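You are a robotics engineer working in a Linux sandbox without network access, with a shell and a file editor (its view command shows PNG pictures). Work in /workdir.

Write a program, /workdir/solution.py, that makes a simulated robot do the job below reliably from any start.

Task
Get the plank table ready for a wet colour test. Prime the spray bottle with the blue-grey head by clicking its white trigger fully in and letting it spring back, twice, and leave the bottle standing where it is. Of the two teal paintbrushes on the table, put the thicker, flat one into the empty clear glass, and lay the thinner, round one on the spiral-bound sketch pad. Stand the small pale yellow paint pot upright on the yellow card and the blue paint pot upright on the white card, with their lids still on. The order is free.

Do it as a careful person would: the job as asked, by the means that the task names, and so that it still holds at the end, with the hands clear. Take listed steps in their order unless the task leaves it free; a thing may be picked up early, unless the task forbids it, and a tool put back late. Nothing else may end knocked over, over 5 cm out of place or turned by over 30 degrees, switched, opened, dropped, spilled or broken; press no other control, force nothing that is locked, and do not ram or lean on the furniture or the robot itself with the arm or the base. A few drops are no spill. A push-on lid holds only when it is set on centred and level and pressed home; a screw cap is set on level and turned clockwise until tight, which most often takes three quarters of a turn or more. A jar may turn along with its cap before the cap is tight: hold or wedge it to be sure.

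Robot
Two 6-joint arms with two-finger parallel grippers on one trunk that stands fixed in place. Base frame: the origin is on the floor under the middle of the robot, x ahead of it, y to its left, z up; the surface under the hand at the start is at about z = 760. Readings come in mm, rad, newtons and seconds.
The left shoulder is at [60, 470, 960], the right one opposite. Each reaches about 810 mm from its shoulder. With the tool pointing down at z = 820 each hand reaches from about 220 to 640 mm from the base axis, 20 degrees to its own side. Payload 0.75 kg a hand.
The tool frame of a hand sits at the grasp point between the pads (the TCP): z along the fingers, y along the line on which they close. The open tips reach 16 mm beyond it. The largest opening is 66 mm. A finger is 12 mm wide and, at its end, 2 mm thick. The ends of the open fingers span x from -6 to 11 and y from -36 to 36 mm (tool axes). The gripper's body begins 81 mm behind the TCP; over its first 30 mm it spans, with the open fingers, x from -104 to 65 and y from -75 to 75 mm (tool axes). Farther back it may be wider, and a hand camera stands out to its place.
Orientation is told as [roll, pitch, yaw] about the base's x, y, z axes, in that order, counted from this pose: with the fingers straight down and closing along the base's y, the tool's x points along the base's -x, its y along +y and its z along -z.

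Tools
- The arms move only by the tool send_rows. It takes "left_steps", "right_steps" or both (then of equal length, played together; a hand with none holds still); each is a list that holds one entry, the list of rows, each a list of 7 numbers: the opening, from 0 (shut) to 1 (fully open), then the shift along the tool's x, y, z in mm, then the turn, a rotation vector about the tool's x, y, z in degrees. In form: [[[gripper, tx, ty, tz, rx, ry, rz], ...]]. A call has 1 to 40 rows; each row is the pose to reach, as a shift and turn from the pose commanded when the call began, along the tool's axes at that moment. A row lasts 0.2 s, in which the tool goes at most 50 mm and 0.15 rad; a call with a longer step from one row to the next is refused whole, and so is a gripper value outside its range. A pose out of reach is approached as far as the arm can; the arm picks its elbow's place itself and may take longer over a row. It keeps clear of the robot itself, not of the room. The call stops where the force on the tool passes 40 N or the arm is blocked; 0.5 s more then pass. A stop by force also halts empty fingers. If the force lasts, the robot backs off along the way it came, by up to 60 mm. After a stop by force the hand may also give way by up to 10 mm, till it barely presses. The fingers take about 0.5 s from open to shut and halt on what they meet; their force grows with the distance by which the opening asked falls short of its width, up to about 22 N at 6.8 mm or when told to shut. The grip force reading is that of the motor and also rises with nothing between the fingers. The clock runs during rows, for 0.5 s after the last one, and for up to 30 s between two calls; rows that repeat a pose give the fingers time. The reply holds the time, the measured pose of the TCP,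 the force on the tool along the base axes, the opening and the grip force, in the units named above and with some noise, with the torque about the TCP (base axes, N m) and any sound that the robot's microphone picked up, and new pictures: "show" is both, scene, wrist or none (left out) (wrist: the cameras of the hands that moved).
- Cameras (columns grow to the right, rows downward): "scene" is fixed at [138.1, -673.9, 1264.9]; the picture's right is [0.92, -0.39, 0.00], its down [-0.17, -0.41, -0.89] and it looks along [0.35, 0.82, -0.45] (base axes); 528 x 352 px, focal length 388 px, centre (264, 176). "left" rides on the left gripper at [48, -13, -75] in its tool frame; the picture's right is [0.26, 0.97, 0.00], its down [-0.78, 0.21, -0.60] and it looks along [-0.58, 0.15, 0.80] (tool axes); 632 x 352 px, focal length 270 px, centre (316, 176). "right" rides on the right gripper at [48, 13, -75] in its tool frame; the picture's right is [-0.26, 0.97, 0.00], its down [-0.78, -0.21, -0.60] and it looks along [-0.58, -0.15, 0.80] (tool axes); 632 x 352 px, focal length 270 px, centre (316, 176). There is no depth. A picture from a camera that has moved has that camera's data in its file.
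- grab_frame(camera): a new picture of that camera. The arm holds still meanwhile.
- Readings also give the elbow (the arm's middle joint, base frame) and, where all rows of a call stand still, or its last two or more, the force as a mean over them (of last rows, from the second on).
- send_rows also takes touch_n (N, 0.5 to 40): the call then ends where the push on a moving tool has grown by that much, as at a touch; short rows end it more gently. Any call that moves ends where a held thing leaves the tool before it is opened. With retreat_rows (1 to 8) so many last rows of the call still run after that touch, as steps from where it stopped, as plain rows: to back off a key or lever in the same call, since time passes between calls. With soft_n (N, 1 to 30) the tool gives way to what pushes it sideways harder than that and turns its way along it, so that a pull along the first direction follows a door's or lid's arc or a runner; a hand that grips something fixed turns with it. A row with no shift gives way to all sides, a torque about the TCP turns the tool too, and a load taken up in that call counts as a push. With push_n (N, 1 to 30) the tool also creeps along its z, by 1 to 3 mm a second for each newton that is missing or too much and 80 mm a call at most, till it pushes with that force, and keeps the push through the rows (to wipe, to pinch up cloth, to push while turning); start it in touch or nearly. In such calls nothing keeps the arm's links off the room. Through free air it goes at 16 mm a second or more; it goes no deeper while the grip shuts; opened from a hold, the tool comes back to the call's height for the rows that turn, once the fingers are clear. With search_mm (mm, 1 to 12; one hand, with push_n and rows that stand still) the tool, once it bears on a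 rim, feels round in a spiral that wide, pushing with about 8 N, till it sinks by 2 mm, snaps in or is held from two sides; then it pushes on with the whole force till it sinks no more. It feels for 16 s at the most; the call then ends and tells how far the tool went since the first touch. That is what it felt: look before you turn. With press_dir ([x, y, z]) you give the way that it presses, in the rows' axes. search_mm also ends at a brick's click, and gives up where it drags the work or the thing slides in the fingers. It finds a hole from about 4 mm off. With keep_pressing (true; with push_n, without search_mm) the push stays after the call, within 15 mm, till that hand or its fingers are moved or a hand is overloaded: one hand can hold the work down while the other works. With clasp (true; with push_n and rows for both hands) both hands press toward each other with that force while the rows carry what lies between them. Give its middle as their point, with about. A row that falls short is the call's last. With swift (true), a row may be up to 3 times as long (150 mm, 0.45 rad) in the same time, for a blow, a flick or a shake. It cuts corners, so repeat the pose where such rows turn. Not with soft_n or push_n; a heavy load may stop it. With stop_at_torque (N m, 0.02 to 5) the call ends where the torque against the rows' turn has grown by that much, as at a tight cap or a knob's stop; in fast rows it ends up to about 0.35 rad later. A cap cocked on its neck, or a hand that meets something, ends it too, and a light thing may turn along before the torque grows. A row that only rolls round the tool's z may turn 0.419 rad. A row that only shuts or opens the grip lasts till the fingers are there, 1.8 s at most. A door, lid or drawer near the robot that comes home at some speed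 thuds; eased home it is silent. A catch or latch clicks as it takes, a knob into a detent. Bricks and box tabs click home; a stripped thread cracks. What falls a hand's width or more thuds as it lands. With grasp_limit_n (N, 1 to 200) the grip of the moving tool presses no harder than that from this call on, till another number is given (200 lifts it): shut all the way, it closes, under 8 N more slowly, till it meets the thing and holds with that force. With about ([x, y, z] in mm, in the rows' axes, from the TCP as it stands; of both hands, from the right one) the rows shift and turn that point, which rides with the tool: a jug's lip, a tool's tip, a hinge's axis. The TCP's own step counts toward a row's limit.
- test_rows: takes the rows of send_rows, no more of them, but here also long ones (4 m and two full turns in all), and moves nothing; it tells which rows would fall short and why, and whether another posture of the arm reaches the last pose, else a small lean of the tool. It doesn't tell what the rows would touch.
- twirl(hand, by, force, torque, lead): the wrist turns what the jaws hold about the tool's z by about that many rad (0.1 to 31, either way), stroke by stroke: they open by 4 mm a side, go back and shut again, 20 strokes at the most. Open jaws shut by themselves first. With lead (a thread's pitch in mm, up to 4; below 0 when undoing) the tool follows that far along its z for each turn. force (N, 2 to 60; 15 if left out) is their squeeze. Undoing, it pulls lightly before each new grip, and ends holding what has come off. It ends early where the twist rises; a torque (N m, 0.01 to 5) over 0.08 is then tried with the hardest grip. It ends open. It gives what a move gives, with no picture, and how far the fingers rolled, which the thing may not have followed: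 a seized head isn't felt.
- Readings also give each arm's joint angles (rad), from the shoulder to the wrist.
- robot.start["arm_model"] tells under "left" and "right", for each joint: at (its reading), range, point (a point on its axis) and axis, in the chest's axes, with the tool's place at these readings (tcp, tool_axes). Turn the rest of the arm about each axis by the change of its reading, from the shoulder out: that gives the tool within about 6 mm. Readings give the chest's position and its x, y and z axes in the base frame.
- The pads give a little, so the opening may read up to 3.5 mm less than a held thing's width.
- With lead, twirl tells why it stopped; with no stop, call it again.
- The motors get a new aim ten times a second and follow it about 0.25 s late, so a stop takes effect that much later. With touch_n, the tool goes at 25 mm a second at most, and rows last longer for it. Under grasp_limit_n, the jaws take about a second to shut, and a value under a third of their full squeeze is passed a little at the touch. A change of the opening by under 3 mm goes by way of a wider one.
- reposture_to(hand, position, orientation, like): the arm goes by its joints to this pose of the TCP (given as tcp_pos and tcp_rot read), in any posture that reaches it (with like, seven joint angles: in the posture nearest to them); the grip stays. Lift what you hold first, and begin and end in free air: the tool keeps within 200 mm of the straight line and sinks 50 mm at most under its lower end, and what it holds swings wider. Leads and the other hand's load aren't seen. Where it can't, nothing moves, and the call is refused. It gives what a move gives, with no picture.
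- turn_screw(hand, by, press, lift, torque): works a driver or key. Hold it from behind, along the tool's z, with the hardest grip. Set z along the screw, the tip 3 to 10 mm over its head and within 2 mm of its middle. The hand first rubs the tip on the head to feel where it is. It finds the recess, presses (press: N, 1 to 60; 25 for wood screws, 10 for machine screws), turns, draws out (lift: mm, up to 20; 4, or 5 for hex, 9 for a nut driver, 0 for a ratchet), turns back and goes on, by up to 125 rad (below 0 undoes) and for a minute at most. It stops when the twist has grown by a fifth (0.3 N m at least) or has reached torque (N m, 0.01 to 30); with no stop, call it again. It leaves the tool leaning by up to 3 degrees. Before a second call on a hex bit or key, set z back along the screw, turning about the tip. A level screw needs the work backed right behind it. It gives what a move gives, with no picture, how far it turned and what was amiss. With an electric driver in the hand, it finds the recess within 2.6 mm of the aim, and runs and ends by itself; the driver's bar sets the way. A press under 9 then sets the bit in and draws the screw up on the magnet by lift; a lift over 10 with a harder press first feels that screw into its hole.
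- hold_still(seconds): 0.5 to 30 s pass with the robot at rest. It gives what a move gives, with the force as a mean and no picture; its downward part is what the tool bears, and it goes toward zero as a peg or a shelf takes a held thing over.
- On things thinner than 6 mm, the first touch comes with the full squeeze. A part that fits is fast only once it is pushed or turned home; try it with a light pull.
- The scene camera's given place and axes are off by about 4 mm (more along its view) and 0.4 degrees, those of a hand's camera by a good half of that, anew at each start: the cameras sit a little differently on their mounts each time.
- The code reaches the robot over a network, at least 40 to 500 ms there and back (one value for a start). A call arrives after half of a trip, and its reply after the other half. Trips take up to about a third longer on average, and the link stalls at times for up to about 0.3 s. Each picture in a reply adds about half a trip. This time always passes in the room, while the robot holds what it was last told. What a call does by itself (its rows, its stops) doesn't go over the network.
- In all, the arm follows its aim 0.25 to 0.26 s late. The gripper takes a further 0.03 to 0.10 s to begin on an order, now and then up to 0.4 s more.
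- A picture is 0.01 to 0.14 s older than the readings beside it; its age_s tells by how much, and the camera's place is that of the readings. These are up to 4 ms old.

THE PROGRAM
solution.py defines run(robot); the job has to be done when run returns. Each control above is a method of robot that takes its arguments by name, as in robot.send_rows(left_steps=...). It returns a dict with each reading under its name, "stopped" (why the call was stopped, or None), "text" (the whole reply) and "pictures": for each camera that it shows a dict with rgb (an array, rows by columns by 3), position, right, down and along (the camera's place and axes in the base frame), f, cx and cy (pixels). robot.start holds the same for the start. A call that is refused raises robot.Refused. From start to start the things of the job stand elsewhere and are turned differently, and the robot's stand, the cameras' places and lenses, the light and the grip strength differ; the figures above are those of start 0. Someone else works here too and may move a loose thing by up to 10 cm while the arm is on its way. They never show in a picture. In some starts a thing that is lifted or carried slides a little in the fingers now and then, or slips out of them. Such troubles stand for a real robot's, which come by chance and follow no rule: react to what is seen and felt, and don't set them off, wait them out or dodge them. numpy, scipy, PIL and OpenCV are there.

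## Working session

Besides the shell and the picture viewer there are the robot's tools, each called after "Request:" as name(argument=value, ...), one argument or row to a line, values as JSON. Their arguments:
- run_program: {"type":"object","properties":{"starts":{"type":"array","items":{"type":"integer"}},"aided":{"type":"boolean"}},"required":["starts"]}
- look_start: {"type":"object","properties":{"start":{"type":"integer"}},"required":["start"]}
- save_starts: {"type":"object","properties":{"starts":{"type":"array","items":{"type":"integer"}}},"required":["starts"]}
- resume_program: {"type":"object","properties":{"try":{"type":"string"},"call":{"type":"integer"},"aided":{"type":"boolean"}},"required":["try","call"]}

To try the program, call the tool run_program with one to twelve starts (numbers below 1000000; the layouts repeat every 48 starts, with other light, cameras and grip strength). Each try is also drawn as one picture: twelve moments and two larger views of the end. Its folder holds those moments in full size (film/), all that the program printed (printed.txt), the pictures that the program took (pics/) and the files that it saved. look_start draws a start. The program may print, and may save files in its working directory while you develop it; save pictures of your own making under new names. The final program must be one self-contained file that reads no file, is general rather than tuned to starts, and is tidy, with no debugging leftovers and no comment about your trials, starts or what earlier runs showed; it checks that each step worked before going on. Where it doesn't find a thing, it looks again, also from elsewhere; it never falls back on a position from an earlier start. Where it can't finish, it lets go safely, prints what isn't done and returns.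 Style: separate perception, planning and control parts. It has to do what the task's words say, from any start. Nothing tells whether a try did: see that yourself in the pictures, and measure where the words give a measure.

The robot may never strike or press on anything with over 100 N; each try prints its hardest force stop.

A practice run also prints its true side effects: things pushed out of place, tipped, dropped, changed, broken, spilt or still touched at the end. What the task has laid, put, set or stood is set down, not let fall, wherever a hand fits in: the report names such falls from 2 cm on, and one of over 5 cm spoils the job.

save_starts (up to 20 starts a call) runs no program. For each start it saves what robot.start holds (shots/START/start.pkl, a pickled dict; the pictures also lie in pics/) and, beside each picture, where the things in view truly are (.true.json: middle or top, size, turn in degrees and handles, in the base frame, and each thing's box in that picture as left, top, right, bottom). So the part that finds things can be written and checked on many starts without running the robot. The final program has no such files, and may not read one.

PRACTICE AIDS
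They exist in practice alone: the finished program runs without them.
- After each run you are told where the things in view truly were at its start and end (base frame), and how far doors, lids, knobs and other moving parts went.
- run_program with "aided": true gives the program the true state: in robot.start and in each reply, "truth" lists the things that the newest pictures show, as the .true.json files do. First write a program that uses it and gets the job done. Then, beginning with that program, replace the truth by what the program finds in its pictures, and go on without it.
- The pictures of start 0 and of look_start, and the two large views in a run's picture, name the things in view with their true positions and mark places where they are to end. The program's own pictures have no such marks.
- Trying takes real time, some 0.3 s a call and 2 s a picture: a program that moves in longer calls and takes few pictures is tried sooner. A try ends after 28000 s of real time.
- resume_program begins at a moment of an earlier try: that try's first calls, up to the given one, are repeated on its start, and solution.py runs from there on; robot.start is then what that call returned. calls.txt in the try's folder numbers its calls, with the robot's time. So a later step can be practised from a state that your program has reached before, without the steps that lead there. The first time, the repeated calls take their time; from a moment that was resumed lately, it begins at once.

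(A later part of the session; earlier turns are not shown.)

```bash
cd /workdir; ls; ls runs | tail -20; ls runs/020_start15 runs/020_start15/film; ls runs/020_start15/pics | tail -60; wc -l src/*.py
```

```text
dev
pics
runs
shots
solution.py
src
start0
016_start0
016_start10
016_start12
016_start3
017_start0
017_start16
017_start20
017_start28
017_start3
018_start0
019_start0
019_start10
019_start21
019_start48
020_start12
020_start15
020_start17
020_start22
020_start23
020_start24
runs/020_start15:
calls.txt
dbg.txt
film
film.png
log.pkl
pics
printed.txt
solution.py

runs/020_start15/film:
00_0s.png
01_66s.png
02_111s.png
03_161s.png
04_208s.png
05_247s.png
06_282s.png
07_316s.png
08_360s.png
09_400s.png
10_451s.png
11_509s.png
123_scene.json
123_scene.png
124_right.json
124_right.png
125_scene.json
125_scene.png
126_scene.json
126_scene.png
127_scene.json
127_scene.png
128_scene.json
128_scene.png
134_right.json
134_right.png
140_left.json
140_left.png
142_left.json
142_left.png
148_scene.json
148_scene.png
149_scene.json
149_scene.png
150_scene.json
150_scene.png
151_scene.json
151_scene.png
152_scene.json
152_scene.png
155_right.json
155_right.png
156_left.json
156_left.png
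160_scene.json
160_scene.png
163_right.json
163_right.png
164_left.json
164_left.png
165_scene.json
165_scene.png
166_scene.json
166_scene.png
173_left.json
173_left.png
177_left.json
177_left.png
179_left.json
179_left.png
181_left.json
181_left.png
184_left.json
184_left.png
190_right.json
190_right.png
192_right.json
192_right.png
198_left.json
198_left.png
201_left.json
201_left.png
   21 src/p0_head.py
  170 src/p1_geometry.py
  383 src/p2_locate.py
  453 src/p3_detect.py
  338 src/p4_plan.py
  195 src/p5_control.py
  479 src/p6_job.py
 2039 total
```

```bash
cd /workdir; cat src/p6_job.py
```

```text
# ======================================================================================
# The job
# ======================================================================================

# Poses of the left hand (x, y, z, roll, pitch, yaw in degrees); the right hand mirrors them.
SURVEY_POSES = ((330, 310, 1035, 0, 0, 5), (335, 180, 1035, 0, 0, -15),
                (440, 175, 1035, 0, 5, 15), (540, 200, 1030, 0, -15, -30),
                (520, 320, 1020, -12, -5, -45), (430, 310, 1010, 10, 10, 25))
REST_POSE = (340, 520, 1050, 0, 0, 0)
ATTEMPTS = 4
ROUNDS = 2


def mirrored(arm, x, y, z, roll, pitch, yaw):
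    side = 1 if arm.hand == "left" else -1
    return Pose(np.array([x, side * y, z], float),
                tool_rotation(side * roll * DEG, pitch * DEG, side * yaw * DEG))


class Workplace:
    """Travelling and looking among the things on the table."""

    def __init__(self, robot):
        self.locator = Locator(robot.start)
        self.driver = Driver(robot, self.locator)
        self.arms = list(self.driver.arms.values())
        self.other = self.driver.other
        self.scene = Scene()
        self.held = None

    def posts(self, *left_out):
        return self.scene.posts(self.held, *left_out)

    def route(self, arm, goal, *left_out):
        posts = np.vstack([self.posts(*left_out), self.other(arm).posts])
        return arm.planner.route(arm.joints, goal, posts, arm.opening, arm.load)

    def travel(self, arm, goal):
        """Takes an arm to joint angles, with the other one out of the way unless it is busy."""
        if not len(self.other(arm).load):
            self.rest(self.other(arm))
        self.sweep(arm, goal)

    def sweep(self, arm, goal):
        path = None if goal is None else self.route(arm, goal)
        if path is None:
            raise Setback(f"the {arm.hand} arm has no clear way")
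        self.driver.follow({arm: path}, Driver.STEADY if len(arm.load) else Driver.FAST)

    def rest(self, arm):
        goal = arm.planner.joints(mirrored(arm, *REST_POSE))
        if norm(arm.joints - goal) > 0.2:
            self.sweep(arm, goal)

    def sight(self, pictures, near=None):
        return Sight(pictures, self.locator.table, near)

    def survey(self):
        """Looks over the whole table with the free hands and finds all things."""
        first = not self.locator.pictures
        pictures = []
        for numbers in SURVEY_POSES:
            paths = {}
            for arm in self.arms:
                goal = arm.planner.joints(mirrored(arm, *numbers))
                path = None if len(arm.load) else self.route(arm, goal)
                if path is not None:
                    paths[arm] = path
            if paths:
                self.driver.follow(paths, Driver.FAST)
            pictures += [(self.driver.take_picture if first else self.driver.look)(arm)
                         for arm in paths]
        if first:
            self.locator.calibrate(pictures)
        self.scene.find_all(self.sight(pictures))
        dbg("survey", [(t.name, t.pose and t.pose.p.round().tolist()) for t in self.scene.things])

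    def view(self, points, subjects, earlier=(), arms=None):
        """A located picture of some points of the subjects, from the best place there is."""
        options = []
        for arm in arms or self.arms:
            busy = [self.other(arm).posts] if len(self.other(arm).load) else []
            cost, q = arm.planner.view(
                arm.joints, points, np.vstack([self.posts(), *busy]),
                np.vstack([self.posts(*subjects), *busy]),
                [picture.pose.p for picture in earlier], arm.opening, arm.load)
            options.append((cost, arm, q))
        cost, arm, q = min(options, key=lambda option: option[0])
        dbg("view", [s.name for s in subjects], arm.hand, round(cost, 1))
        self.travel(arm, q)
        return self.driver.look(arm)

    def locate(self, thing):
        """Finds a thing afresh, in a view that was aimed at where it then proves to be.

        Tells whether that is where it had been thought.
        """
        before = thing.pose
        for _ in range(2):
            pictures = []
            while thing.pose is not None and len(pictures) < 3:
                aimed = thing.pose
                pictures.append(self.view(aimed.to_base(thing.outline), [thing], pictures))
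                if self.recognise(thing, pictures) and thing.shift_since(aimed) < 20:
                    return before is not None and thing.shift_since(before) < 6
            self.survey()
        raise Setback(f"the {thing.name} is not to be seen")

    def recognise(self, thing, pictures):
        """Updates a thing's pose if the pictures show it near where it was."""
        pose = thing.find(self.sight(pictures, thing.pose.p))
        dbg("  found", thing.name, pose and (pose.p, round(azimuth(pose.R[:, 0]) / DEG), "moved", pose.p - thing.pose.p))
        thing.pose = pose or thing.pose
        return pose is not None

    def stays(self, arm, thing, tolerance, if_unseen=False):
        """Looks from where the hand is, and tells whether the thing is where it was thought."""
        before = thing.pose
        if not self.recognise(thing, [self.driver.look(arm)]):
            return if_unseen
        return thing.shift_since(before) < tolerance

    def approach(self, thing, best_grip, stops):
        """Closes in on a thing with the arm whose grip is best, and returns both.

        The hand looks again at each stop, which is a distance and the tolerance there. Glare
        may hide the thing from there; it is then enough that a better view has confirmed it.
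        """
        confirmed = False
        for _ in range(ATTEMPTS):
            cost, grip, arm = min(((*best_grip(arm), arm) for arm in self.arms),
                                  key=lambda option: option[0])
            if cost == np.inf:
                raise Setback(f"no hand can work on the {thing.name}")
            dbg("approach", thing.name, arm.hand, round(cost, 1))
            self.travel(arm, arm.planner.joints((thing.pose @ grip).backed(stops[0][0])))
            for number, (distance, tolerance) in enumerate(stops):
                if number:
                    self.driver.straight(arm, (thing.pose @ grip).backed(distance),
                                         speed=1.5 * Driver.SLOW)
                if not self.stays(arm, thing, tolerance, if_unseen=confirmed):
                    break
            else:
                return arm, grip
            self.withdraw(arm)
            confirmed = self.locate(thing)
        raise Setback(f"the {thing.name} does not stay in place")

    def withdraw(self, arm):
        """Backs the empty fingers out from between the things, and opens them."""
        for distance in (60, 35):
            if arm.planner.clearance(arm.joints, self.posts(), arm.opening) > 40:
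                break
            q = arm.planner.joints(arm.pose.backed(distance))
            if q is not None and arm.planner.clearance(q, Thing.posts, working=True) > 0:
                self.driver.straight(arm, arm.pose.backed(distance))
        if arm.grip < 1:
            self.driver.set_opening(arm, FULL_OPENING)

    def clear_hands(self):
        for arm in self.arms:
            if arm.grip < 1:
                self.driver.set_opening(arm, arm.opening + 20, 7)
            self.withdraw(arm)


class Step:
    """A part of the job. do and check raise Setback where something goes wrong."""

    def __init__(self, description, place):
        self.description = description
        self.place, self.driver = place, place.driver

    def do(self):
        raise NotImplementedError

    def check(self):
        """Looks, and tells whether the step is done."""
        raise NotImplementedError

    def recover(self):
        self.place.clear_hands()

    def is_done(self):
        try:
            return self.check()
        except Setback as setback:
            print(f"Cannot check the step to {self.description}: {setback}.")
            return False

    def attempt(self):
        for _ in range(ATTEMPTS):
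            dbg("=====", self.description)
            try:
                self.do()
            except Setback as setback:
                print(f"Setback in the step to {self.description}: {setback}.")
                dbg("SETBACK", setback)
                persist(self.recover)
            else:
                if self.is_done():
                    return
                dbg("CHECK FAILED")


def persist(action):
    """Tries a move towards safety a few times, as each try starts from where the last stopped."""
    for _ in range(3):
        try:
            return action()
        except Setback as setback:
            print(f"Setback while clearing the hands: {setback}.")


class PrimeBottle(Step):
    PRESSES = 2

    def __init__(self, description, place):
        super().__init__(description, place)
        self.bottle = place.scene.bottle
        self.plan = Priming(self.bottle)
        self.presses = 0
        self.arm = None

    def do(self):
        while self.presses < self.PRESSES:
            self.close_in()
            self.press()
            while self.presses < self.PRESSES and self.place.stays(self.arm, self.bottle, 7, True):
                self.press()
            self.back_out()

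    def back_out(self):
        arm, self.arm = self.arm, None
        place, driver = self.place, self.driver
        place.recognise(self.bottle, [driver.look(arm)])
        pose = self.plan.centred(arm.pose)
        dbg("  centring", arm.pose.to_local(pose.p))
        driver.straight(arm, pose, speed=Driver.SLOW, rest=3)
        driver.settle(arm, pose, [2.5, 1.0, 2.5])
        driver.straight(arm, pose.backed(13), speed=Driver.SLOW / 3)
        driver.straight(arm, pose.backed(self.plan.APPROACH), speed=Driver.SLOW)
        note("out", arm.opening)
        if not place.stays(arm, self.bottle, 7):
            place.withdraw(arm)

    def recover(self):
        if self.arm is not None:
            self.driver.set_opening(self.arm, FULL_OPENING, 1)
            self.back_out()
        super().recover()

    def close_in(self):
        place, driver, bottle = self.place, self.driver, self.bottle
        place.locate(bottle)
        arm, grip = place.approach(
            bottle, lambda arm: self.plan.best_grip(arm.planner, arm.joints, place.posts(bottle)),
            ((self.plan.APPROACH, 12), (30, 5)))
        self.arm, pose = arm, bottle.pose @ grip
        driver.straight(arm, pose.backed(16), speed=Driver.SLOW, rest=3)
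        driver.settle(arm, pose.backed(16), [1.5, 0.8, 2.0])
        driver.straight(arm, pose, speed=Driver.SLOW, rest=3)
        driver.settle(arm, pose, 2.5)
        dbg("  at bottle", pose.to_local(arm.pose.p))

    def press(self):
        """Pinches the trigger towards the collar, so that the bottle is not pushed over."""
        arm, driver, earlier = self.arm, self.driver, len(self.driver.sounds)
        for squeeze in (25, FULL_SQUEEZE):
            driver.set_opening(arm, 40, 1, squeeze)
            dbg("  pressed", arm.opening, driver.reply[arm.hand + "_grasp_force"])
            note("press", squeeze, arm.opening, driver.reply[arm.hand + "_grasp_force"])
            if arm.opening < self.plan.FULLY_IN:
                break
        driver.set_opening(arm, FULL_OPENING, 1)
        note("release", arm.opening)
        if "click" not in driver.sounds[earlier:]:
            raise Setback("the trigger did not click")
        self.presses += 1

    def check(self):
        self.place.locate(self.bottle)
        return self.presses >= self.PRESSES


class MoveThing(Step):
    """Picks a thing up and sets it down in its place."""

    def __init__(self, description, place, plan):
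        super().__init__(description, place)
        self.plan, self.thing, self.target = plan, plan.thing, plan.target
        self.arm = self.in_hand = None

    def do(self):
        for thing in (self.thing, self.target):
            if thing.pose is None:
                self.place.locate(thing)
        self.pick()
        self.set_down(self.bring())

    def check(self):
        place = self.place
        if self.thing.pose is None or self.target.pose is None:
            return False
        points = self.target.pose.to_base(self.target.outline)
        picture = place.view(points, [self.thing, self.target])
        for thing in (self.target, self.thing):
            if not place.recognise(thing, [picture]):
                place.locate(thing)
        return self.plan.holds()

    def recover(self):
        """Puts a thing that is still held back where it lay, and looks for one that fell."""
        if self.in_hand is None:
            super().recover()
        elif self.is_held():
            goal = Goal(0.0, self.thing.pose, self.plan.HOVER)
            self.carry_to(goal)
            self.set_down(goal)
        else:
            self.let_go(flat_pose((self.arm.pose @ self.in_hand).p))
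            super().recover()
            self.place.locate(self.thing)

    def pick(self):
        place, driver, plan, thing = self.place, self.driver, self.plan, self.thing
        self.arm, grip = arm, grip = place.approach(
            thing, lambda arm: plan.best_grip(arm.planner, arm.joints, place.posts(thing),
                                              place.posts(thing, self.target)),
            ((plan.APPROACH, 12), (34, 8)))
        pose = thing.pose @ grip
        if plan.opening < FULL_OPENING:
            driver.set_opening(arm, plan.opening)
        driver.straight(arm, pose.backed(5), speed=Driver.SLOW, rest=3)
        driver.settle(arm, pose.backed(5), [2.0, 1.5, 2.0])
        driver.straight(arm, pose, speed=Driver.SLOW, rest=3, touching=True)
        driver.set_opening(arm, 0, 10, plan.squeeze)
        dbg("  grasped", arm.opening, driver.reply[arm.hand + "_grasp_force"], pose.to_local(arm.pose.p))
        if not (self.is_held() and -7 < arm.opening - plan.width < 4):
            raise Setback(f"the fingers did not close on the {thing.name}")
        self.hold(grip.inverse().shifted(-pose.to_local(arm.pose.p) * [1, 0, 1]))
        driver.straight(arm, pose.shifted(plan.HOVER), speed=Driver.SLOW)
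        self.check_hold()

    def hold(self, in_hand):
        self.in_hand = in_hand
        self.arm.load, self.place.held = self.thing.balls(in_hand), self.thing

    def let_go(self, resting):
        self.thing.pose = resting
        self.arm.load, self.place.held, self.in_hand = NO_BALLS, None, None

    def is_held(self):
        return self.arm.opening > 3

    def check_hold(self):
        if not self.is_held():
            raise Setback(f"the {self.thing.name} is not between the fingers")

    def bring(self):
        """Carries the thing to where it waits over its goal, which is returned."""
        arm, place, confirmed = self.arm, self.place, False
        for _ in range(2 * ATTEMPTS):
            _, goal = self.plan.best_goal(arm.planner, arm.joints, self.in_hand,
                                          place.posts(self.target))
            if goal is None:
                raise Setback(f"the {self.target.name} is out of reach")
            self.carry_to(goal)
            if not (confirmed or self.target_stays()):
                confirmed = place.locate(self.target)
            elif self.sits_still():
                return goal
        raise Setback(f"the {self.target.name} does not stay in place")

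    def carry_to(self, goal):
        waiting = (goal.pose @ self.in_hand.inverse()).shifted(goal.waiting)
        self.place.travel(self.arm, self.arm.planner.joints(waiting))
        self.check_hold()

    def target_stays(self):
        return self.target.stays(self.place.sight([self.driver.look(self.arm)]))

    def sits_still(self):
        """Whether the thing sits in the fingers as it did, as far as that matters."""
        return True

    def set_down(self, goal):
        arm, driver = self.arm, self.driver
        pose = goal.pose @ self.in_hand.inverse()
        near = pose.shifted(6 * unit(goal.waiting))
        note("goal", self.thing.name, vars(arm.pose @ self.in_hand), vars(self.target.pose))
        driver.straight(arm, near, speed=1.5 * Driver.SLOW, rest=3)
        driver.settle(arm, near, 2.0)
        driver.straight(arm, pose.shifted(-UP), speed=Driver.SLOW, rest=3, touching=True)
        note("goal", self.thing.name, vars(arm.pose @ self.in_hand), vars(self.target.pose))
        dbg("  set down", arm.pose.p - pose.p, arm.opening)
        self.check_hold()
        driver.set_opening(arm, self.plan.opening, 7, self.plan.squeeze)
        self.let_go(goal.pose)
        driver.straight(arm, arm.pose.backed(self.plan.APPROACH), speed=1.5 * Driver.SLOW)
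        self.place.withdraw(arm)


class LayBrush(MoveThing):
    def let_go(self, resting):
        self.thing.level = resting.p[2]
        super().let_go(resting)


class StandBrush(MoveThing):
    gripped_anew = False

    def target_stays(self):
        """The free hand looks at the glass, which the holding one cannot see."""
        place, glass = self.place, self.target
        before, pictures = glass.pose, []
        while len(pictures) < 2:
            pictures.append(place.view(before.to_base(glass.outline), [glass], pictures,
                                       [place.other(self.arm)]))
            if place.recognise(glass, pictures):
                return glass.shift_since(before) < 6
        return False

    def sits_still(self):
        """A brush that cannot be made out in the fingers is gripped anew, but only once."""
        before = self.in_hand
        seen = self.thing.find_in_hand(self.place.sight([self.driver.look(self.arm)]), before)
        if seen is None and not self.gripped_anew:
            self.gripped_anew = True
            raise Setback(f"the {self.thing.name} cannot be made out in the fingers")
        self.hold(seen or before)
        return distance_between(self.in_hand, before, self.thing.outline) < 8

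    def check(self):
        place, brush, glass = self.place, self.thing, self.target
        if brush.pose is None or glass.pose is None:
            return False
        pictures = []
        for _ in range(2):
            points = np.vstack([glass.pose.to_base(glass.outline),
                                brush.pose.to_base(brush.outline)])
            pictures.append(place.view(points, [brush, glass], pictures))
        if not place.recognise(glass, pictures):
            place.locate(glass)
        pose = brush.find_in_glass(place.sight(pictures), glass.pose)
        brush.pose = pose or brush.pose
        return pose is not None


def run(robot):
    place = Workplace(robot)
    scene = place.scene
    steps = [
        PrimeBottle("prime the spray bottle twice", place),
        MoveThing("stand the yellow pot on the yellow card", place,
                  PotOnCard(scene.yellow_pot, scene.yellow_card)),
        MoveThing("stand the blue pot on the white card", place,
                  PotOnCard(scene.blue_pot, scene.white_card)),
        LayBrush("lay the round brush on the sketch pad", place,
                 BrushOnPad(scene.round_brush, scene.pad)),
        StandBrush("put the flat brush into the glass", place,
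                   BrushInGlass(scene.flat_brush, scene.glass))]
    place.survey()
    undone = steps
    for _ in range(ROUNDS):
        for step in undone:
            step.attempt()
        dbg("===== final check")
        undone = [step for step in steps if not step.is_done()]
        if not undone:
            break
    for arm in place.arms:
        persist(lambda: place.rest(arm))
    for step in undone:
        print(f"Not done: {step.description}.")
    if not undone:
        print("All steps are done.")
```

```bash
cd /workdir; cat src/p4_plan.py; cat src/p5_control.py
```

```text
# ======================================================================================
# Planning
# ======================================================================================

# The hand as balls (x, y, z, radius) in the tool frame; a finger's y counts from its face.
FINGER_BALLS = np.array([[2.5, 1.5, 11, 5], [3, 3, 0, 8], [3, 5, -17, 13], [4, 9, -39, 20],
                         [4, 13, -63, 27]])
BODY_BALLS = np.array([[0, -48, -105, 33], [0, -16, -105, 33], [0, 16, -105, 33],
                       [0, 48, -105, 33], [50, 0, -84, 27], [-84, 0, -126, 38],
                       [-45, 0, -140, 28], [0, 0, -150, 42], [0, 0, -200, 48]], float)
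NO_BALLS = np.zeros((0, 4))
# The bench that carries the arms.
BENCH_EDGE, BENCH_TOP = 235.0, 845.0


def gaps_to_posts(points, posts):
    """How far each point lies outside the nearest post; below zero inside."""
    beside = norm(points[..., None, :2] - posts[:, :2]) - posts[:, 2]
    above = np.maximum(points[..., None, 2] - posts[:, 4], posts[:, 3] - points[..., None, 2])
    gaps = (np.hypot(np.maximum(beside, 0), np.maximum(above, 0))
            + np.minimum(np.maximum(beside, above), 0))
    return gaps.min(axis=-1, initial=np.inf)


class Planner:
    """Finds joint angles and paths for one arm; all poses and angles are true ones."""

    JOINT_MARGIN = np.array([0.15, 0.1, 0.1, 0.2, 0.1, 0.17])
    LEAST_WRIST_BEND = 0.3
    MOST_STRETCH = 0.982
    # Ways round an obstacle: how far the arm rises, and how far it folds in.
    DETOURS = sorted(product((0, 0.04, 0.09, 0.16, 0.26, 0.4, 0.6), (0, 0.15, 0.35)), key=sum)

    def __init__(self, model):
        self.model = model
        self.kinematics = model.kinematics

    def joints(self, pose):
        """Joint angles for a pose that the arm can hold with ease, else None."""
        arm = self.kinematics
        stretch = norm(pose.backed(arm.hand).p - arm.shoulder) / (arm.upper + arm.fore)
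        q = arm.inverse(pose) if stretch < self.MOST_STRETCH else None
        return q if q is not None and q[4] > self.LEAST_WRIST_BEND and self.in_range(q) else None

    def in_range(self, q):
        return np.all((q > self.kinematics.low + self.JOINT_MARGIN)
                      & (q < self.kinematics.high - self.JOINT_MARGIN))

    def strain(self, q):
        """The cost of a stretched arm, or of a straight or far twisted wrist."""
        bend = q[2] - self.kinematics.upper_lean
        return (3 * max(0, 0.75 - bend) + 4 * max(0, 0.7 - q[4]) + max(0, abs(q[3]) - 1.7)
                + 0.3 * max(0, abs(q[5]) - 1.6))

    def balls(self, q, opening, load):
        """Centres and radii of the balls of fingers, load, hand and forearm, in this order."""
        points, _, tool = self.kinematics.chain(q)
        finger = FINGER_BALLS + [0, opening / 2, 0, 0]
        balls = np.vstack([finger, finger * [1, -1, 1, 1], load, BODY_BALLS])
        forearm = points[2] + np.arange(6)[:, None] / 5 * (points[3] - points[2])
        return np.vstack([tool.to_base(balls[:, :3]), forearm]), np.r_[balls[:, 3], [36.0] * 6]

    def as_posts(self, q, opening, load):
        centres, radii = self.balls(q, opening, load)
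        heights = centres[:, 2]
        return np.column_stack([centres[:, :2], radii, heights - radii, heights + radii])

    def clearance(self, q, posts, opening=FULL_OPENING, load=NO_BALLS, working=False):
        """The least gap of arm, hand and load to the posts, the table and the bench.

        While working, the fingers and the load may come down to the table.
        """
        centres, radii = self.balls(q, opening, load)
        over_table = centres[:, 2] - TABLE_Z
        if working:
            over_table[:2 * len(FINGER_BALLS) + len(load)] = np.inf
        over_bench = np.hypot(np.maximum(centres[:, 0] - BENCH_EDGE, 0),
                              np.maximum(centres[:, 2] - BENCH_TOP, 0))
        return (np.min([over_table, over_bench, gaps_to_posts(centres, posts)], 0) - radii).min()

    def working_cost(self, poses, posts, opening, load=NO_BALLS):
        """The cost of a short straight move through the poses, infinite if it is not safe."""
        joints = [self.joints(pose) for pose in poses]
        if any(q is None for q in joints) or np.ptp(joints, axis=0).max() > 1.0:
            return np.inf
        gap = min(self.clearance(q, posts, opening, load, working=True) for q in joints)
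        return np.inf if gap < 5 else max(0, 28 - gap) / 8 + max(map(self.strain, joints))

    def line(self, start, *poses):
        """Joint angles along straight moves of the tool through the poses, else None."""
        path, here = [start], self.kinematics.forward(start)
        for pose in poses:
            twist = pose.minus(here)
            steps = int(max(norm(twist[:3]) / 8, norm(twist[3:]) / 0.06)) + 1
            for share in np.linspace(0, 1, steps + 1)[1:]:
                q = self.kinematics.inverse(here.plus(share * twist))
                    return None
                path.append(q)
            here = pose

    def route(self, start, goal, posts, opening=FULL_OPENING, load=NO_BALLS):
        """A sweep of the joints with the least detour that keeps clear, else None."""
        def gap(q):
            return self.clearance(q, posts, opening, load)

        shares = np.linspace(0, 1, 41)
        ends = np.minimum(gap(start) + 120 * shares, gap(goal) + 120 * (1 - shares)) - 4
        wanted = np.minimum(ends, 20.0 if len(load) else 35.0)
        best, best_margin = None, -10.0
        for rise, fold in self.DETOURS:
            ramp = 0.0 if rise == fold == 0 else 0.1
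            across = np.clip((shares - ramp) / (1 - 2 * ramp), 0, 1)
            aside = np.minimum(1, 5 * np.minimum(shares, 1 - shares))
            path = (start + np.outer(across, goal - start)
                    + np.outer(aside, [0, -rise - fold, 1.3 * fold, 0, 0, 0]))
            path[:, 4] += aside * (rise - 0.3 * fold) * np.cos(path[:, 3])
            path[1:-1, 4] = np.clip(path[1:-1, 4], self.LEAST_WRIST_BEND, 2.0)
            gaps = np.array([gap(q) for q in path])
            margin = (gaps - wanted).min()
            if margin > best_margin and np.all(gaps > np.minimum(wanted, 3)):
                best, best_margin = path, margin
            if margin >= 0:
                break
        return best

    def view(self, start, points, posts, screens, earlier, opening, load):
        """The cost and joint angles of the best view of some points.

        The arm keeps clear of the posts, the screens must not hide the points, and the view
        should differ from those at the earlier camera places.
        """
        mount, centre = self.model.camera_in_tool(), points.mean(axis=0)
        free = self.model.free_pixels(opening, load).astype(np.float32)
        outward = azimuth(centre - self.kinematics.shoulder)
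        leans = [(0, 0), *product((20, 40, 60), (-60, -30, 0, 30, 60))]
        options = []
        for (tilt, side), spin in product(leans, range(-135, 181, 45)):
            R = tool_rotation(0, -tilt * DEG, outward + side * DEG) @ turn(UP * (side + spin) * DEG)
            for aim, distance in product((0.0, -0.45), (190, 250, 330, 430)):
                ray = R @ mount.R @ unit(np.array([0, aim, 1.0]))
                tool = Pose(centre - distance * ray - R @ mount.p, R)
                q = self.joints(tool) if ray[2] < -0.4 else None
                if q is None:
                    continue
                camera = tool @ mount
                lines = points + np.linspace(0.04, 0.8, 14)[:, None, None] * (camera.p - points)
                shown = (sample(free, self.model.lens.project(points, camera))
                         * (gaps_to_posts(lines, screens).min(axis=0) > 4))
                sameness = max([0, *(unit(centre - place) @ ray - 0.85 for place in earlier)])
                options.append((8 * (1 - shown.mean()) + distance / 200 + 2 * (1 + ray[2])
                                + 15 * sameness + 0.3 * norm(q - start) + self.strain(q) / 2, q))
        for cost, q in sorted(options, key=lambda option: option[0]):
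            if self.clearance(q, posts, opening, load) > 45:
                return cost, q
        return np.inf, None


def tool_at(point, rotation, depth):
    """The tool's pose that has a point between the pads, that far beyond the TCP."""
    return Pose(point - rotation @ [2.5, 0.0, depth], rotation)


@dataclass
class Goal:
    """Where a carried thing is to end, and the shift to where it waits before that."""
    cost: float
    pose: Pose
    waiting: np.ndarray


class Placing:
    """The ways to grip a thing and to put it in its place; grips are in the thing's frame."""

    HOVER = 32.0 * UP
    APPROACH = 70.0
    opening = FULL_OPENING
    squeeze = FULL_SQUEEZE
    width = 0.0

    def __init__(self, thing, target):
        self.thing, self.target = thing, target

    def grips(self):
        """Pairs of a cost and a pose of the tool."""
        raise NotImplementedError

    def goals(self):
        raise NotImplementedError

    def best_goal(self, planner, start, held, posts, limit=np.inf):
        """The cost and the best goal for the thing held at this pose in the tool frame."""
        load, grip = self.thing.balls(held), held.inverse()
        best = limit, None
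        for goal in sorted(self.goals(), key=lambda goal: goal.cost):
            tool = goal.pose @ grip
            q = planner.joints(tool) if goal.cost < best[0] else None
            if q is None:
                continue
            cost = goal.cost + 0.3 * norm(q - start)
            if cost < best[0]:
                cost += planner.working_cost(
                    [tool.shifted(goal.waiting), tool, tool.backed(self.APPROACH)], posts,
                    self.opening, load)
                best = min(best, (cost, goal), key=lambda option: option[0])
        return best if best[1] else (np.inf, None)

    def best_grip(self, planner, start, pick_posts, put_posts):
        """The cost and the best grip from which a goal can be reached too."""
        options = []
        for cost, grip in self.grips():
            tool = self.thing.pose @ grip
            cost += planner.working_cost([tool.backed(self.APPROACH), tool,
                                          tool.shifted(self.HOVER)], pick_posts, self.opening)
            if cost < np.inf:
                q = planner.joints(tool)
                options.append((cost + 0.1 * norm(q - start), q, grip))
        best = np.inf, None
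        for cost, q, grip in sorted(options, key=lambda option: option[0]):
            if cost < best[0]:
                cost += self.best_goal(planner, q, grip.inverse(), put_posts, best[0] - cost)[0]
                best = min(best, (cost, grip), key=lambda option: option[0])
        return best


class PotOnCard(Placing):
    """The pot is held at its rim, and gently, so that the lid is not prised off."""

    squeeze = 8
    width = 2 * Pot.RADIUS

    def grips(self):
        return [(abs(tilt) / 20, tool_at(13.5 * UP, tool_rotation(0, tilt * DEG, yaw * DEG), 6))
                for tilt, yaw in product((0, -12, 12, -24, 24, -36), range(0, 360, 15))]

    def goals(self):
        return [Goal(abs(x) / 15, self.target.pose @ flat_pose([x, 0], yaw * DEG, 0.0), self.HOVER)
                for x, yaw in product((0, -15, 15, -30, 30), range(0, 360, 15))]

    def holds(self):
        offset = self.target.pose.to_local(self.thing.pose.p)[:2]
        return np.all(np.abs(offset) < self.target.half - Pot.RADIUS)


class BrushPlacing(Placing):
    opening = 36.0
    # Places along the brush for the fingers, each with its cost.
    spots = ()

    @property
    def width(self):
        return 1.85 * self.thing.height

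    def grips(self):
        height = self.thing.height
        return [(cost + abs(tilt) / 40 + abs(roll) / 8,
                 tool_at(np.array([x, 0, height]),
                         turn(X_AXIS * roll * DEG) @ tool_rotation(0, tilt * DEG, yaw),
                         15.5 - 0.8 * height - abs(tilt) / 20))
                for (x, cost), tilt, roll, yaw in product(
                    self.spots, (0, -15, 15, -30, 30, -40), (0, -12, 12, -22, 22), (0, np.pi))]


class BrushOnPad(BrushPlacing):
    """The brush is longer than the page. It is laid aslant, where it misses the spiral."""

    spots = ((-45, 0.0), (-60, 0.2), (-25, 0.5), (-75, 0.8))

    def goals(self):
        middle = np.array([(Brush.TIP + Brush.END) / 2, 0, self.thing.height])
        goals = []
        for slant, sign, end, roll, shift in product((44, 58, 74, 90), (1, -1), (0, 180),
                                                     (0, -15, 15, -28, 28), (0, -12, 12)):
            R = turn(UP * (sign * slant + end) * DEG) @ turn(X_AXIS * roll * DEG)
            place = np.array([0, shift, self.target.height + self.thing.height])
            goals.append(Goal((slant - 44) / 30 + abs(roll) / 15 + abs(shift) / 10,
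                              self.target.pose @ Pose(place - R @ middle, R), self.HOVER))
        return goals

    def holds(self):
        inner = self.thing.pose.to_base(lattice((-70, -15), [0]))
        return np.all(np.abs(self.target.pose.to_local(inner)[:, :2]) < self.target.half)


class BrushInGlass(BrushPlacing):
    """The brush is stood on its bristles, leaning a little, before it is let go."""

    spots = ((-16, 0.0), (-4, 0.4))

    def goals(self):
        tip = np.array([Brush.TIP, 0, self.thing.height])
        depth = Glass.HEIGHT - Glass.FLOOR
        goals = []
        for (lean, roll, cost), way in product(
                ((18, 0, 0.0), (8, 0, 0.4), (27, 0, 0.6), (10, np.pi, 1.2)), range(0, 360, 15)):
            R = turn(UP * way * DEG) @ turn(Y_AXIS * (lean - 90) * DEG) @ turn(X_AXIS * roll)
            aside = heading(way * DEG) * depth * np.tan(lean * DEG) / 2
            place = self.target.pose.p + Glass.FLOOR * UP - aside
            goals.append(Goal(cost, Pose(place - R @ tip, R), aside + (depth + 22) * UP))
        return goals


class Priming:
    """The fingers come in from the side, one behind the collar and one before the trigger.

    The hand is rolled so that the rear finger passes between the bottle's head and shoulder,
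    and comes in aslant because a trigger that is pinched square creeps towards the palm.
    """

    APPROACH = 60.0
    ROLL = 7.5 * DEG
    # The fingers' opening with the trigger at its stop.
    FULLY_IN = 50.5

    def __init__(self, bottle):
        self.bottle = bottle

    def best_grip(self, planner, start, posts):
        options = []
        for side, slant, tilt in product((1, -1), (9, 5, 12), (8, 14)):
            rotation = (turn(Y_AXIS * -self.ROLL)
                        @ tool_rotation(0, (tilt - 90) * DEG, side * (90 - slant) * DEG)
                        @ turn(UP * np.pi))
            grip = tool_at(Bottle.PINCH, rotation, 6.5)
            tool = self.bottle.pose @ grip
            cost = planner.working_cost([tool.backed(self.APPROACH), tool], posts, FULL_OPENING)
            if cost < np.inf:
                options.append((cost + abs(slant - 9) / 2 + tilt / 6
                                + 0.2 * norm(planner.joints(tool) - start), grip))
        return min(options, key=lambda option: option[0], default=(np.inf, None))

    def centred(self, tool):
        """The tool shifted sideways so that neither finger rubs, least of all on the trigger."""
        middle = self.bottle.pose.to_base(Bottle.PINCH + X_AXIS)
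        return tool.shifted(np.clip(tool.to_local(middle)[1], -4, 4) * tool.R[:, 1])


# ======================================================================================
# Control
# ======================================================================================

class Setback(Exception):
    """A step did not go as planned; it may be tried again."""


class Arm:
    """One soft arm. Its joints trail their command by an amount that depends on the way they
    last turned and on their load; that lag is measured after each move and commanded in advance
    on the next. The tables have a row for turning backward and one for turning forward."""

    USUAL_LAG = np.array([[2, 9, 13, 4, 4, 5], [-2, -14, -2, -4, -4, -5]]) / 1000
    LAG_BY_LOAD = np.array([[0, 4.4, 0, 0, 0, 0], [0, 2.4, 0, 0, 0, 0]]) / 1000
    ROW_SHIFT, ROW_TURN = 46.0, 0.135

    def __init__(self, model):
        self.hand = model.hand
        self.model = model
        self.kinematics = model.kinematics
        self.planner = Planner(model)
        self.lag = self.USUAL_LAG.copy()
        self.grip = 1.0
        self.load = NO_BALLS
        self.read_joints = self.read_pose = self.commanded = self.opening = self.way = None

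    def read(self, reply):
        self.opening = reply[self.hand + "_opening"]
        self.read_pose = Pose(np.array(reply[self.hand + "_tcp_pos"], float),
                              tool_rotation(*reply[self.hand + "_tcp_rot"]))
        told = (np.array(reply[self.hand + "_joint angles"])[Kinematics.MOVING_JOINTS]
                * self.kinematics.signs)
        fine = self.kinematics.inverse(self.read_pose)
        self.read_joints = fine if fine is not None and np.abs(fine - told).max() < 0.02 else told

    @property
    def joints(self):
        return self.read_joints + self.model.reading_error(self.read_joints)

    @property
    def pose(self):
        return self.kinematics.forward(self.joints)

    @property
    def posts(self):
        return self.planner.as_posts(self.joints, self.opening, self.load)

    def commands(self, path, speed):
        """Joint commands, one a row, that take the arm smoothly along a path of true angles."""
        places = np.array([self.kinematics.forward(q).p for q in path])
        lengths = np.maximum(norm(np.diff(places, axis=0)), 220 * norm(np.diff(path, axis=0)))
        along = np.r_[0, np.cumsum(lengths + 1e-6)]
        rows = int(along[-1] / (0.2 * speed) * 1.3) + 2
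        phase = np.arange(1, rows + 1) / rows
        eased = along[-1] * (phase - 0.7 * np.sin(2 * np.pi * phase) / (2 * np.pi))
        aims = np.column_stack([np.interp(eased, along, column) for column in path.T])
        aims = aims - [self.model.reading_error(q - self.model.parameters[:6]) for q in aims]

        reached, lag = self.read_joints.copy(), self.read_joints - self.commanded
        self.way = np.zeros(6)
        commands = []
        for row, aim in enumerate(aims):
            ahead = aims[min(row + 1, rows - 1)] - reached
            turning = np.abs(ahead) > 0.0009
            self.way[turning] = np.sign(ahead[turning])
            backward, forward = self.lag + self.LAG_BY_LOAD * self.kinematics.gravity_load(aim)
            lag = np.where(turning, np.where(ahead > 0, forward, backward), lag)
            reached = np.where(turning, aim, reached)
            commands.append(reached - lag)
        return self.within_row_limits(commands)

    def within_row_limits(self, commands):
        rows, last = [], self.commanded
        for q in commands:
            twist = self.kinematics.forward(q).minus(self.kinematics.forward(last))
            parts = int(max(norm(twist[:3]) / self.ROW_SHIFT, norm(twist[3:]) / self.ROW_TURN)) + 1
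            rows += list(np.linspace(last, q, parts + 1)[1:])
            last = q
        return rows

    def rows(self, commands, grips=None):
        origin = self.kinematics.forward(self.commanded).inverse()
        steps = [origin @ self.kinematics.forward(q) for q in commands]
        return [[float(grip), *step.p.tolist(), *(turn_vector(step.R) / DEG).tolist()]
                for grip, step in zip(grips or [self.grip] * len(steps), steps)]

    def learn_lag(self):
        lag = (self.read_joints - self.commanded
               - self.LAG_BY_LOAD * self.kinematics.gravity_load(self.read_joints))
        lag = np.clip(lag, self.USUAL_LAG - 0.02, self.USUAL_LAG + 0.02)
        self.lag = np.where(self.way == [[-1], [1]], lag, self.lag)


class Driver:
    """Moves both arms, works their grippers and takes located pictures."""

    FAST, STEADY, SLOW = 130.0, 70.0, 25.0
    ROWS_A_CALL = 20

    def __init__(self, robot, locator):
        self.robot = robot
        self.locator = locator
        self.sounds = []
        self.arms = {hand: Arm(locator.models[hand]) for hand in HANDS}
        self.read(robot.start)
        for arm in self.arms.values():
            self.command_in_place(arm)

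    def other(self, arm):
        return next(other for other in self.arms.values() if other is not arm)

    def read(self, reply):
        self.reply = reply
        self.sounds += re.findall("click|pop|snap", str(reply.get("heard")))
        for arm in self.arms.values():
            arm.read(reply)

    def command_in_place(self, arm):
        """Makes the commanded pose, which no reading tells, equal to the pose as read."""
        arm.commanded = arm.read_joints
        try:
            self.read(self.robot.reposture_to(
                hand=arm.hand, position=self.reply[arm.hand + "_tcp_pos"],
                orientation=self.reply[arm.hand + "_tcp_rot"],
                like=self.reply[arm.hand + "_joint angles"]))
        except self.robot.Refused as refusal:
            print(f"The {arm.hand} arm kept its former command: {refusal}")

    def send(self, commands, grips=None, **options):
        """Plays joint commands, a list for each arm; raises Setback if the robot stops."""
        count = max(len(rows) for rows in commands.values())
        commands = {arm: rows + rows[-1:] * (count - len(rows)) for arm, rows in commands.items()}
        for first in range(0, count, self.ROWS_A_CALL):
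            part = slice(first, first + self.ROWS_A_CALL)
            steps = {arm.hand + "_steps": [arm.rows(rows[part], grips and grips[part])]
                     for arm, rows in commands.items()}
            try:
                self.read(self.robot.send_rows(show="none", **steps, **options))
            except self.robot.Refused as refusal:
                raise Setback(f"a move was refused: {refusal}") from refusal
            for arm, rows in commands.items():
                arm.commanded = rows[part][-1]
            stopped = self.reply["stopped"]
            if stopped:
                for arm in commands:
                    self.command_in_place(arm)
                raise Setback(f"a move was stopped: {stopped}")

    def follow(self, paths, speed, rest=2, touching=False):
        """Takes each arm along its path of true joint angles."""
        commands = {arm: arm.commands(path, speed) for arm, path in paths.items()}
        self.send({arm: rows + rows[-1:] * rest for arm, rows in commands.items()})
        for arm in paths:
            dbg("  move", arm.hand, arm.pose.p, "err", arm.pose.p - arm.kinematics.forward(paths[arm][-1]).p, "open", arm.opening)
            note("move", arm.hand, paths[arm][-1] - paths[arm][0], arm.way, arm.read_joints - arm.commanded, arm.joints - paths[arm][-1], touching, len(arm.load), speed, arm.joints, arm.lag.copy())
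            if not touching:
                arm.learn_lag()

    def straight(self, arm, *poses, speed=STEADY, **options):
        path = arm.planner.line(arm.joints, *poses)
        if path is None:
            raise Setback(f"the {arm.hand} arm cannot reach along the planned line")
        self.follow({arm: path}, speed, **options)

    def settle(self, arm, pose, tolerance):
        """Corrects the tool's place till it is within the tolerances along its own axes."""
        for _ in range(5):
            if np.all(np.abs(pose.to_local(arm.pose.p)) < tolerance):
                break
            self.straight(arm, pose, speed=self.SLOW, rest=3)

    def set_opening(self, arm, opening, rows=4, squeeze=FULL_SQUEEZE):
        """Takes the fingers to an opening, evenly over so many rows."""
        goal = min(opening / FULL_OPENING, 1.0)
        grips = np.linspace(min(arm.opening / FULL_OPENING, 1.0), goal, rows + 1)[1:].tolist()
        arm.grip = goal
        self.send({arm: [arm.commanded] * (rows + 1)}, grips + [goal], grasp_limit_n=squeeze)

    def take_picture(self, arm):
        data = self.robot.grab_frame(camera=arm.hand)["pictures"][arm.hand]
        other = self.other(arm)
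        centres, radii = other.planner.balls(other.joints, other.opening, NO_BALLS)
        in_the_way = np.vstack([arm.load, np.column_stack([arm.pose.to_local(centres), radii])])
        note("shot", arm.hand, arm.opening, in_the_way, arm.read_joints)
        return HandPicture(data, arm.model, arm.read_joints,
                           arm.model.free_pixels(arm.opening, in_the_way))

    def look(self, arm):
        picture = self.take_picture(arm)
        matched = self.locator.add(picture)
        dbg("  look", arm.hand, matched, picture.pose.minus(arm.model.camera(picture.joints)) * [1, 1, 1, 57, 57, 57])
        return picture
```

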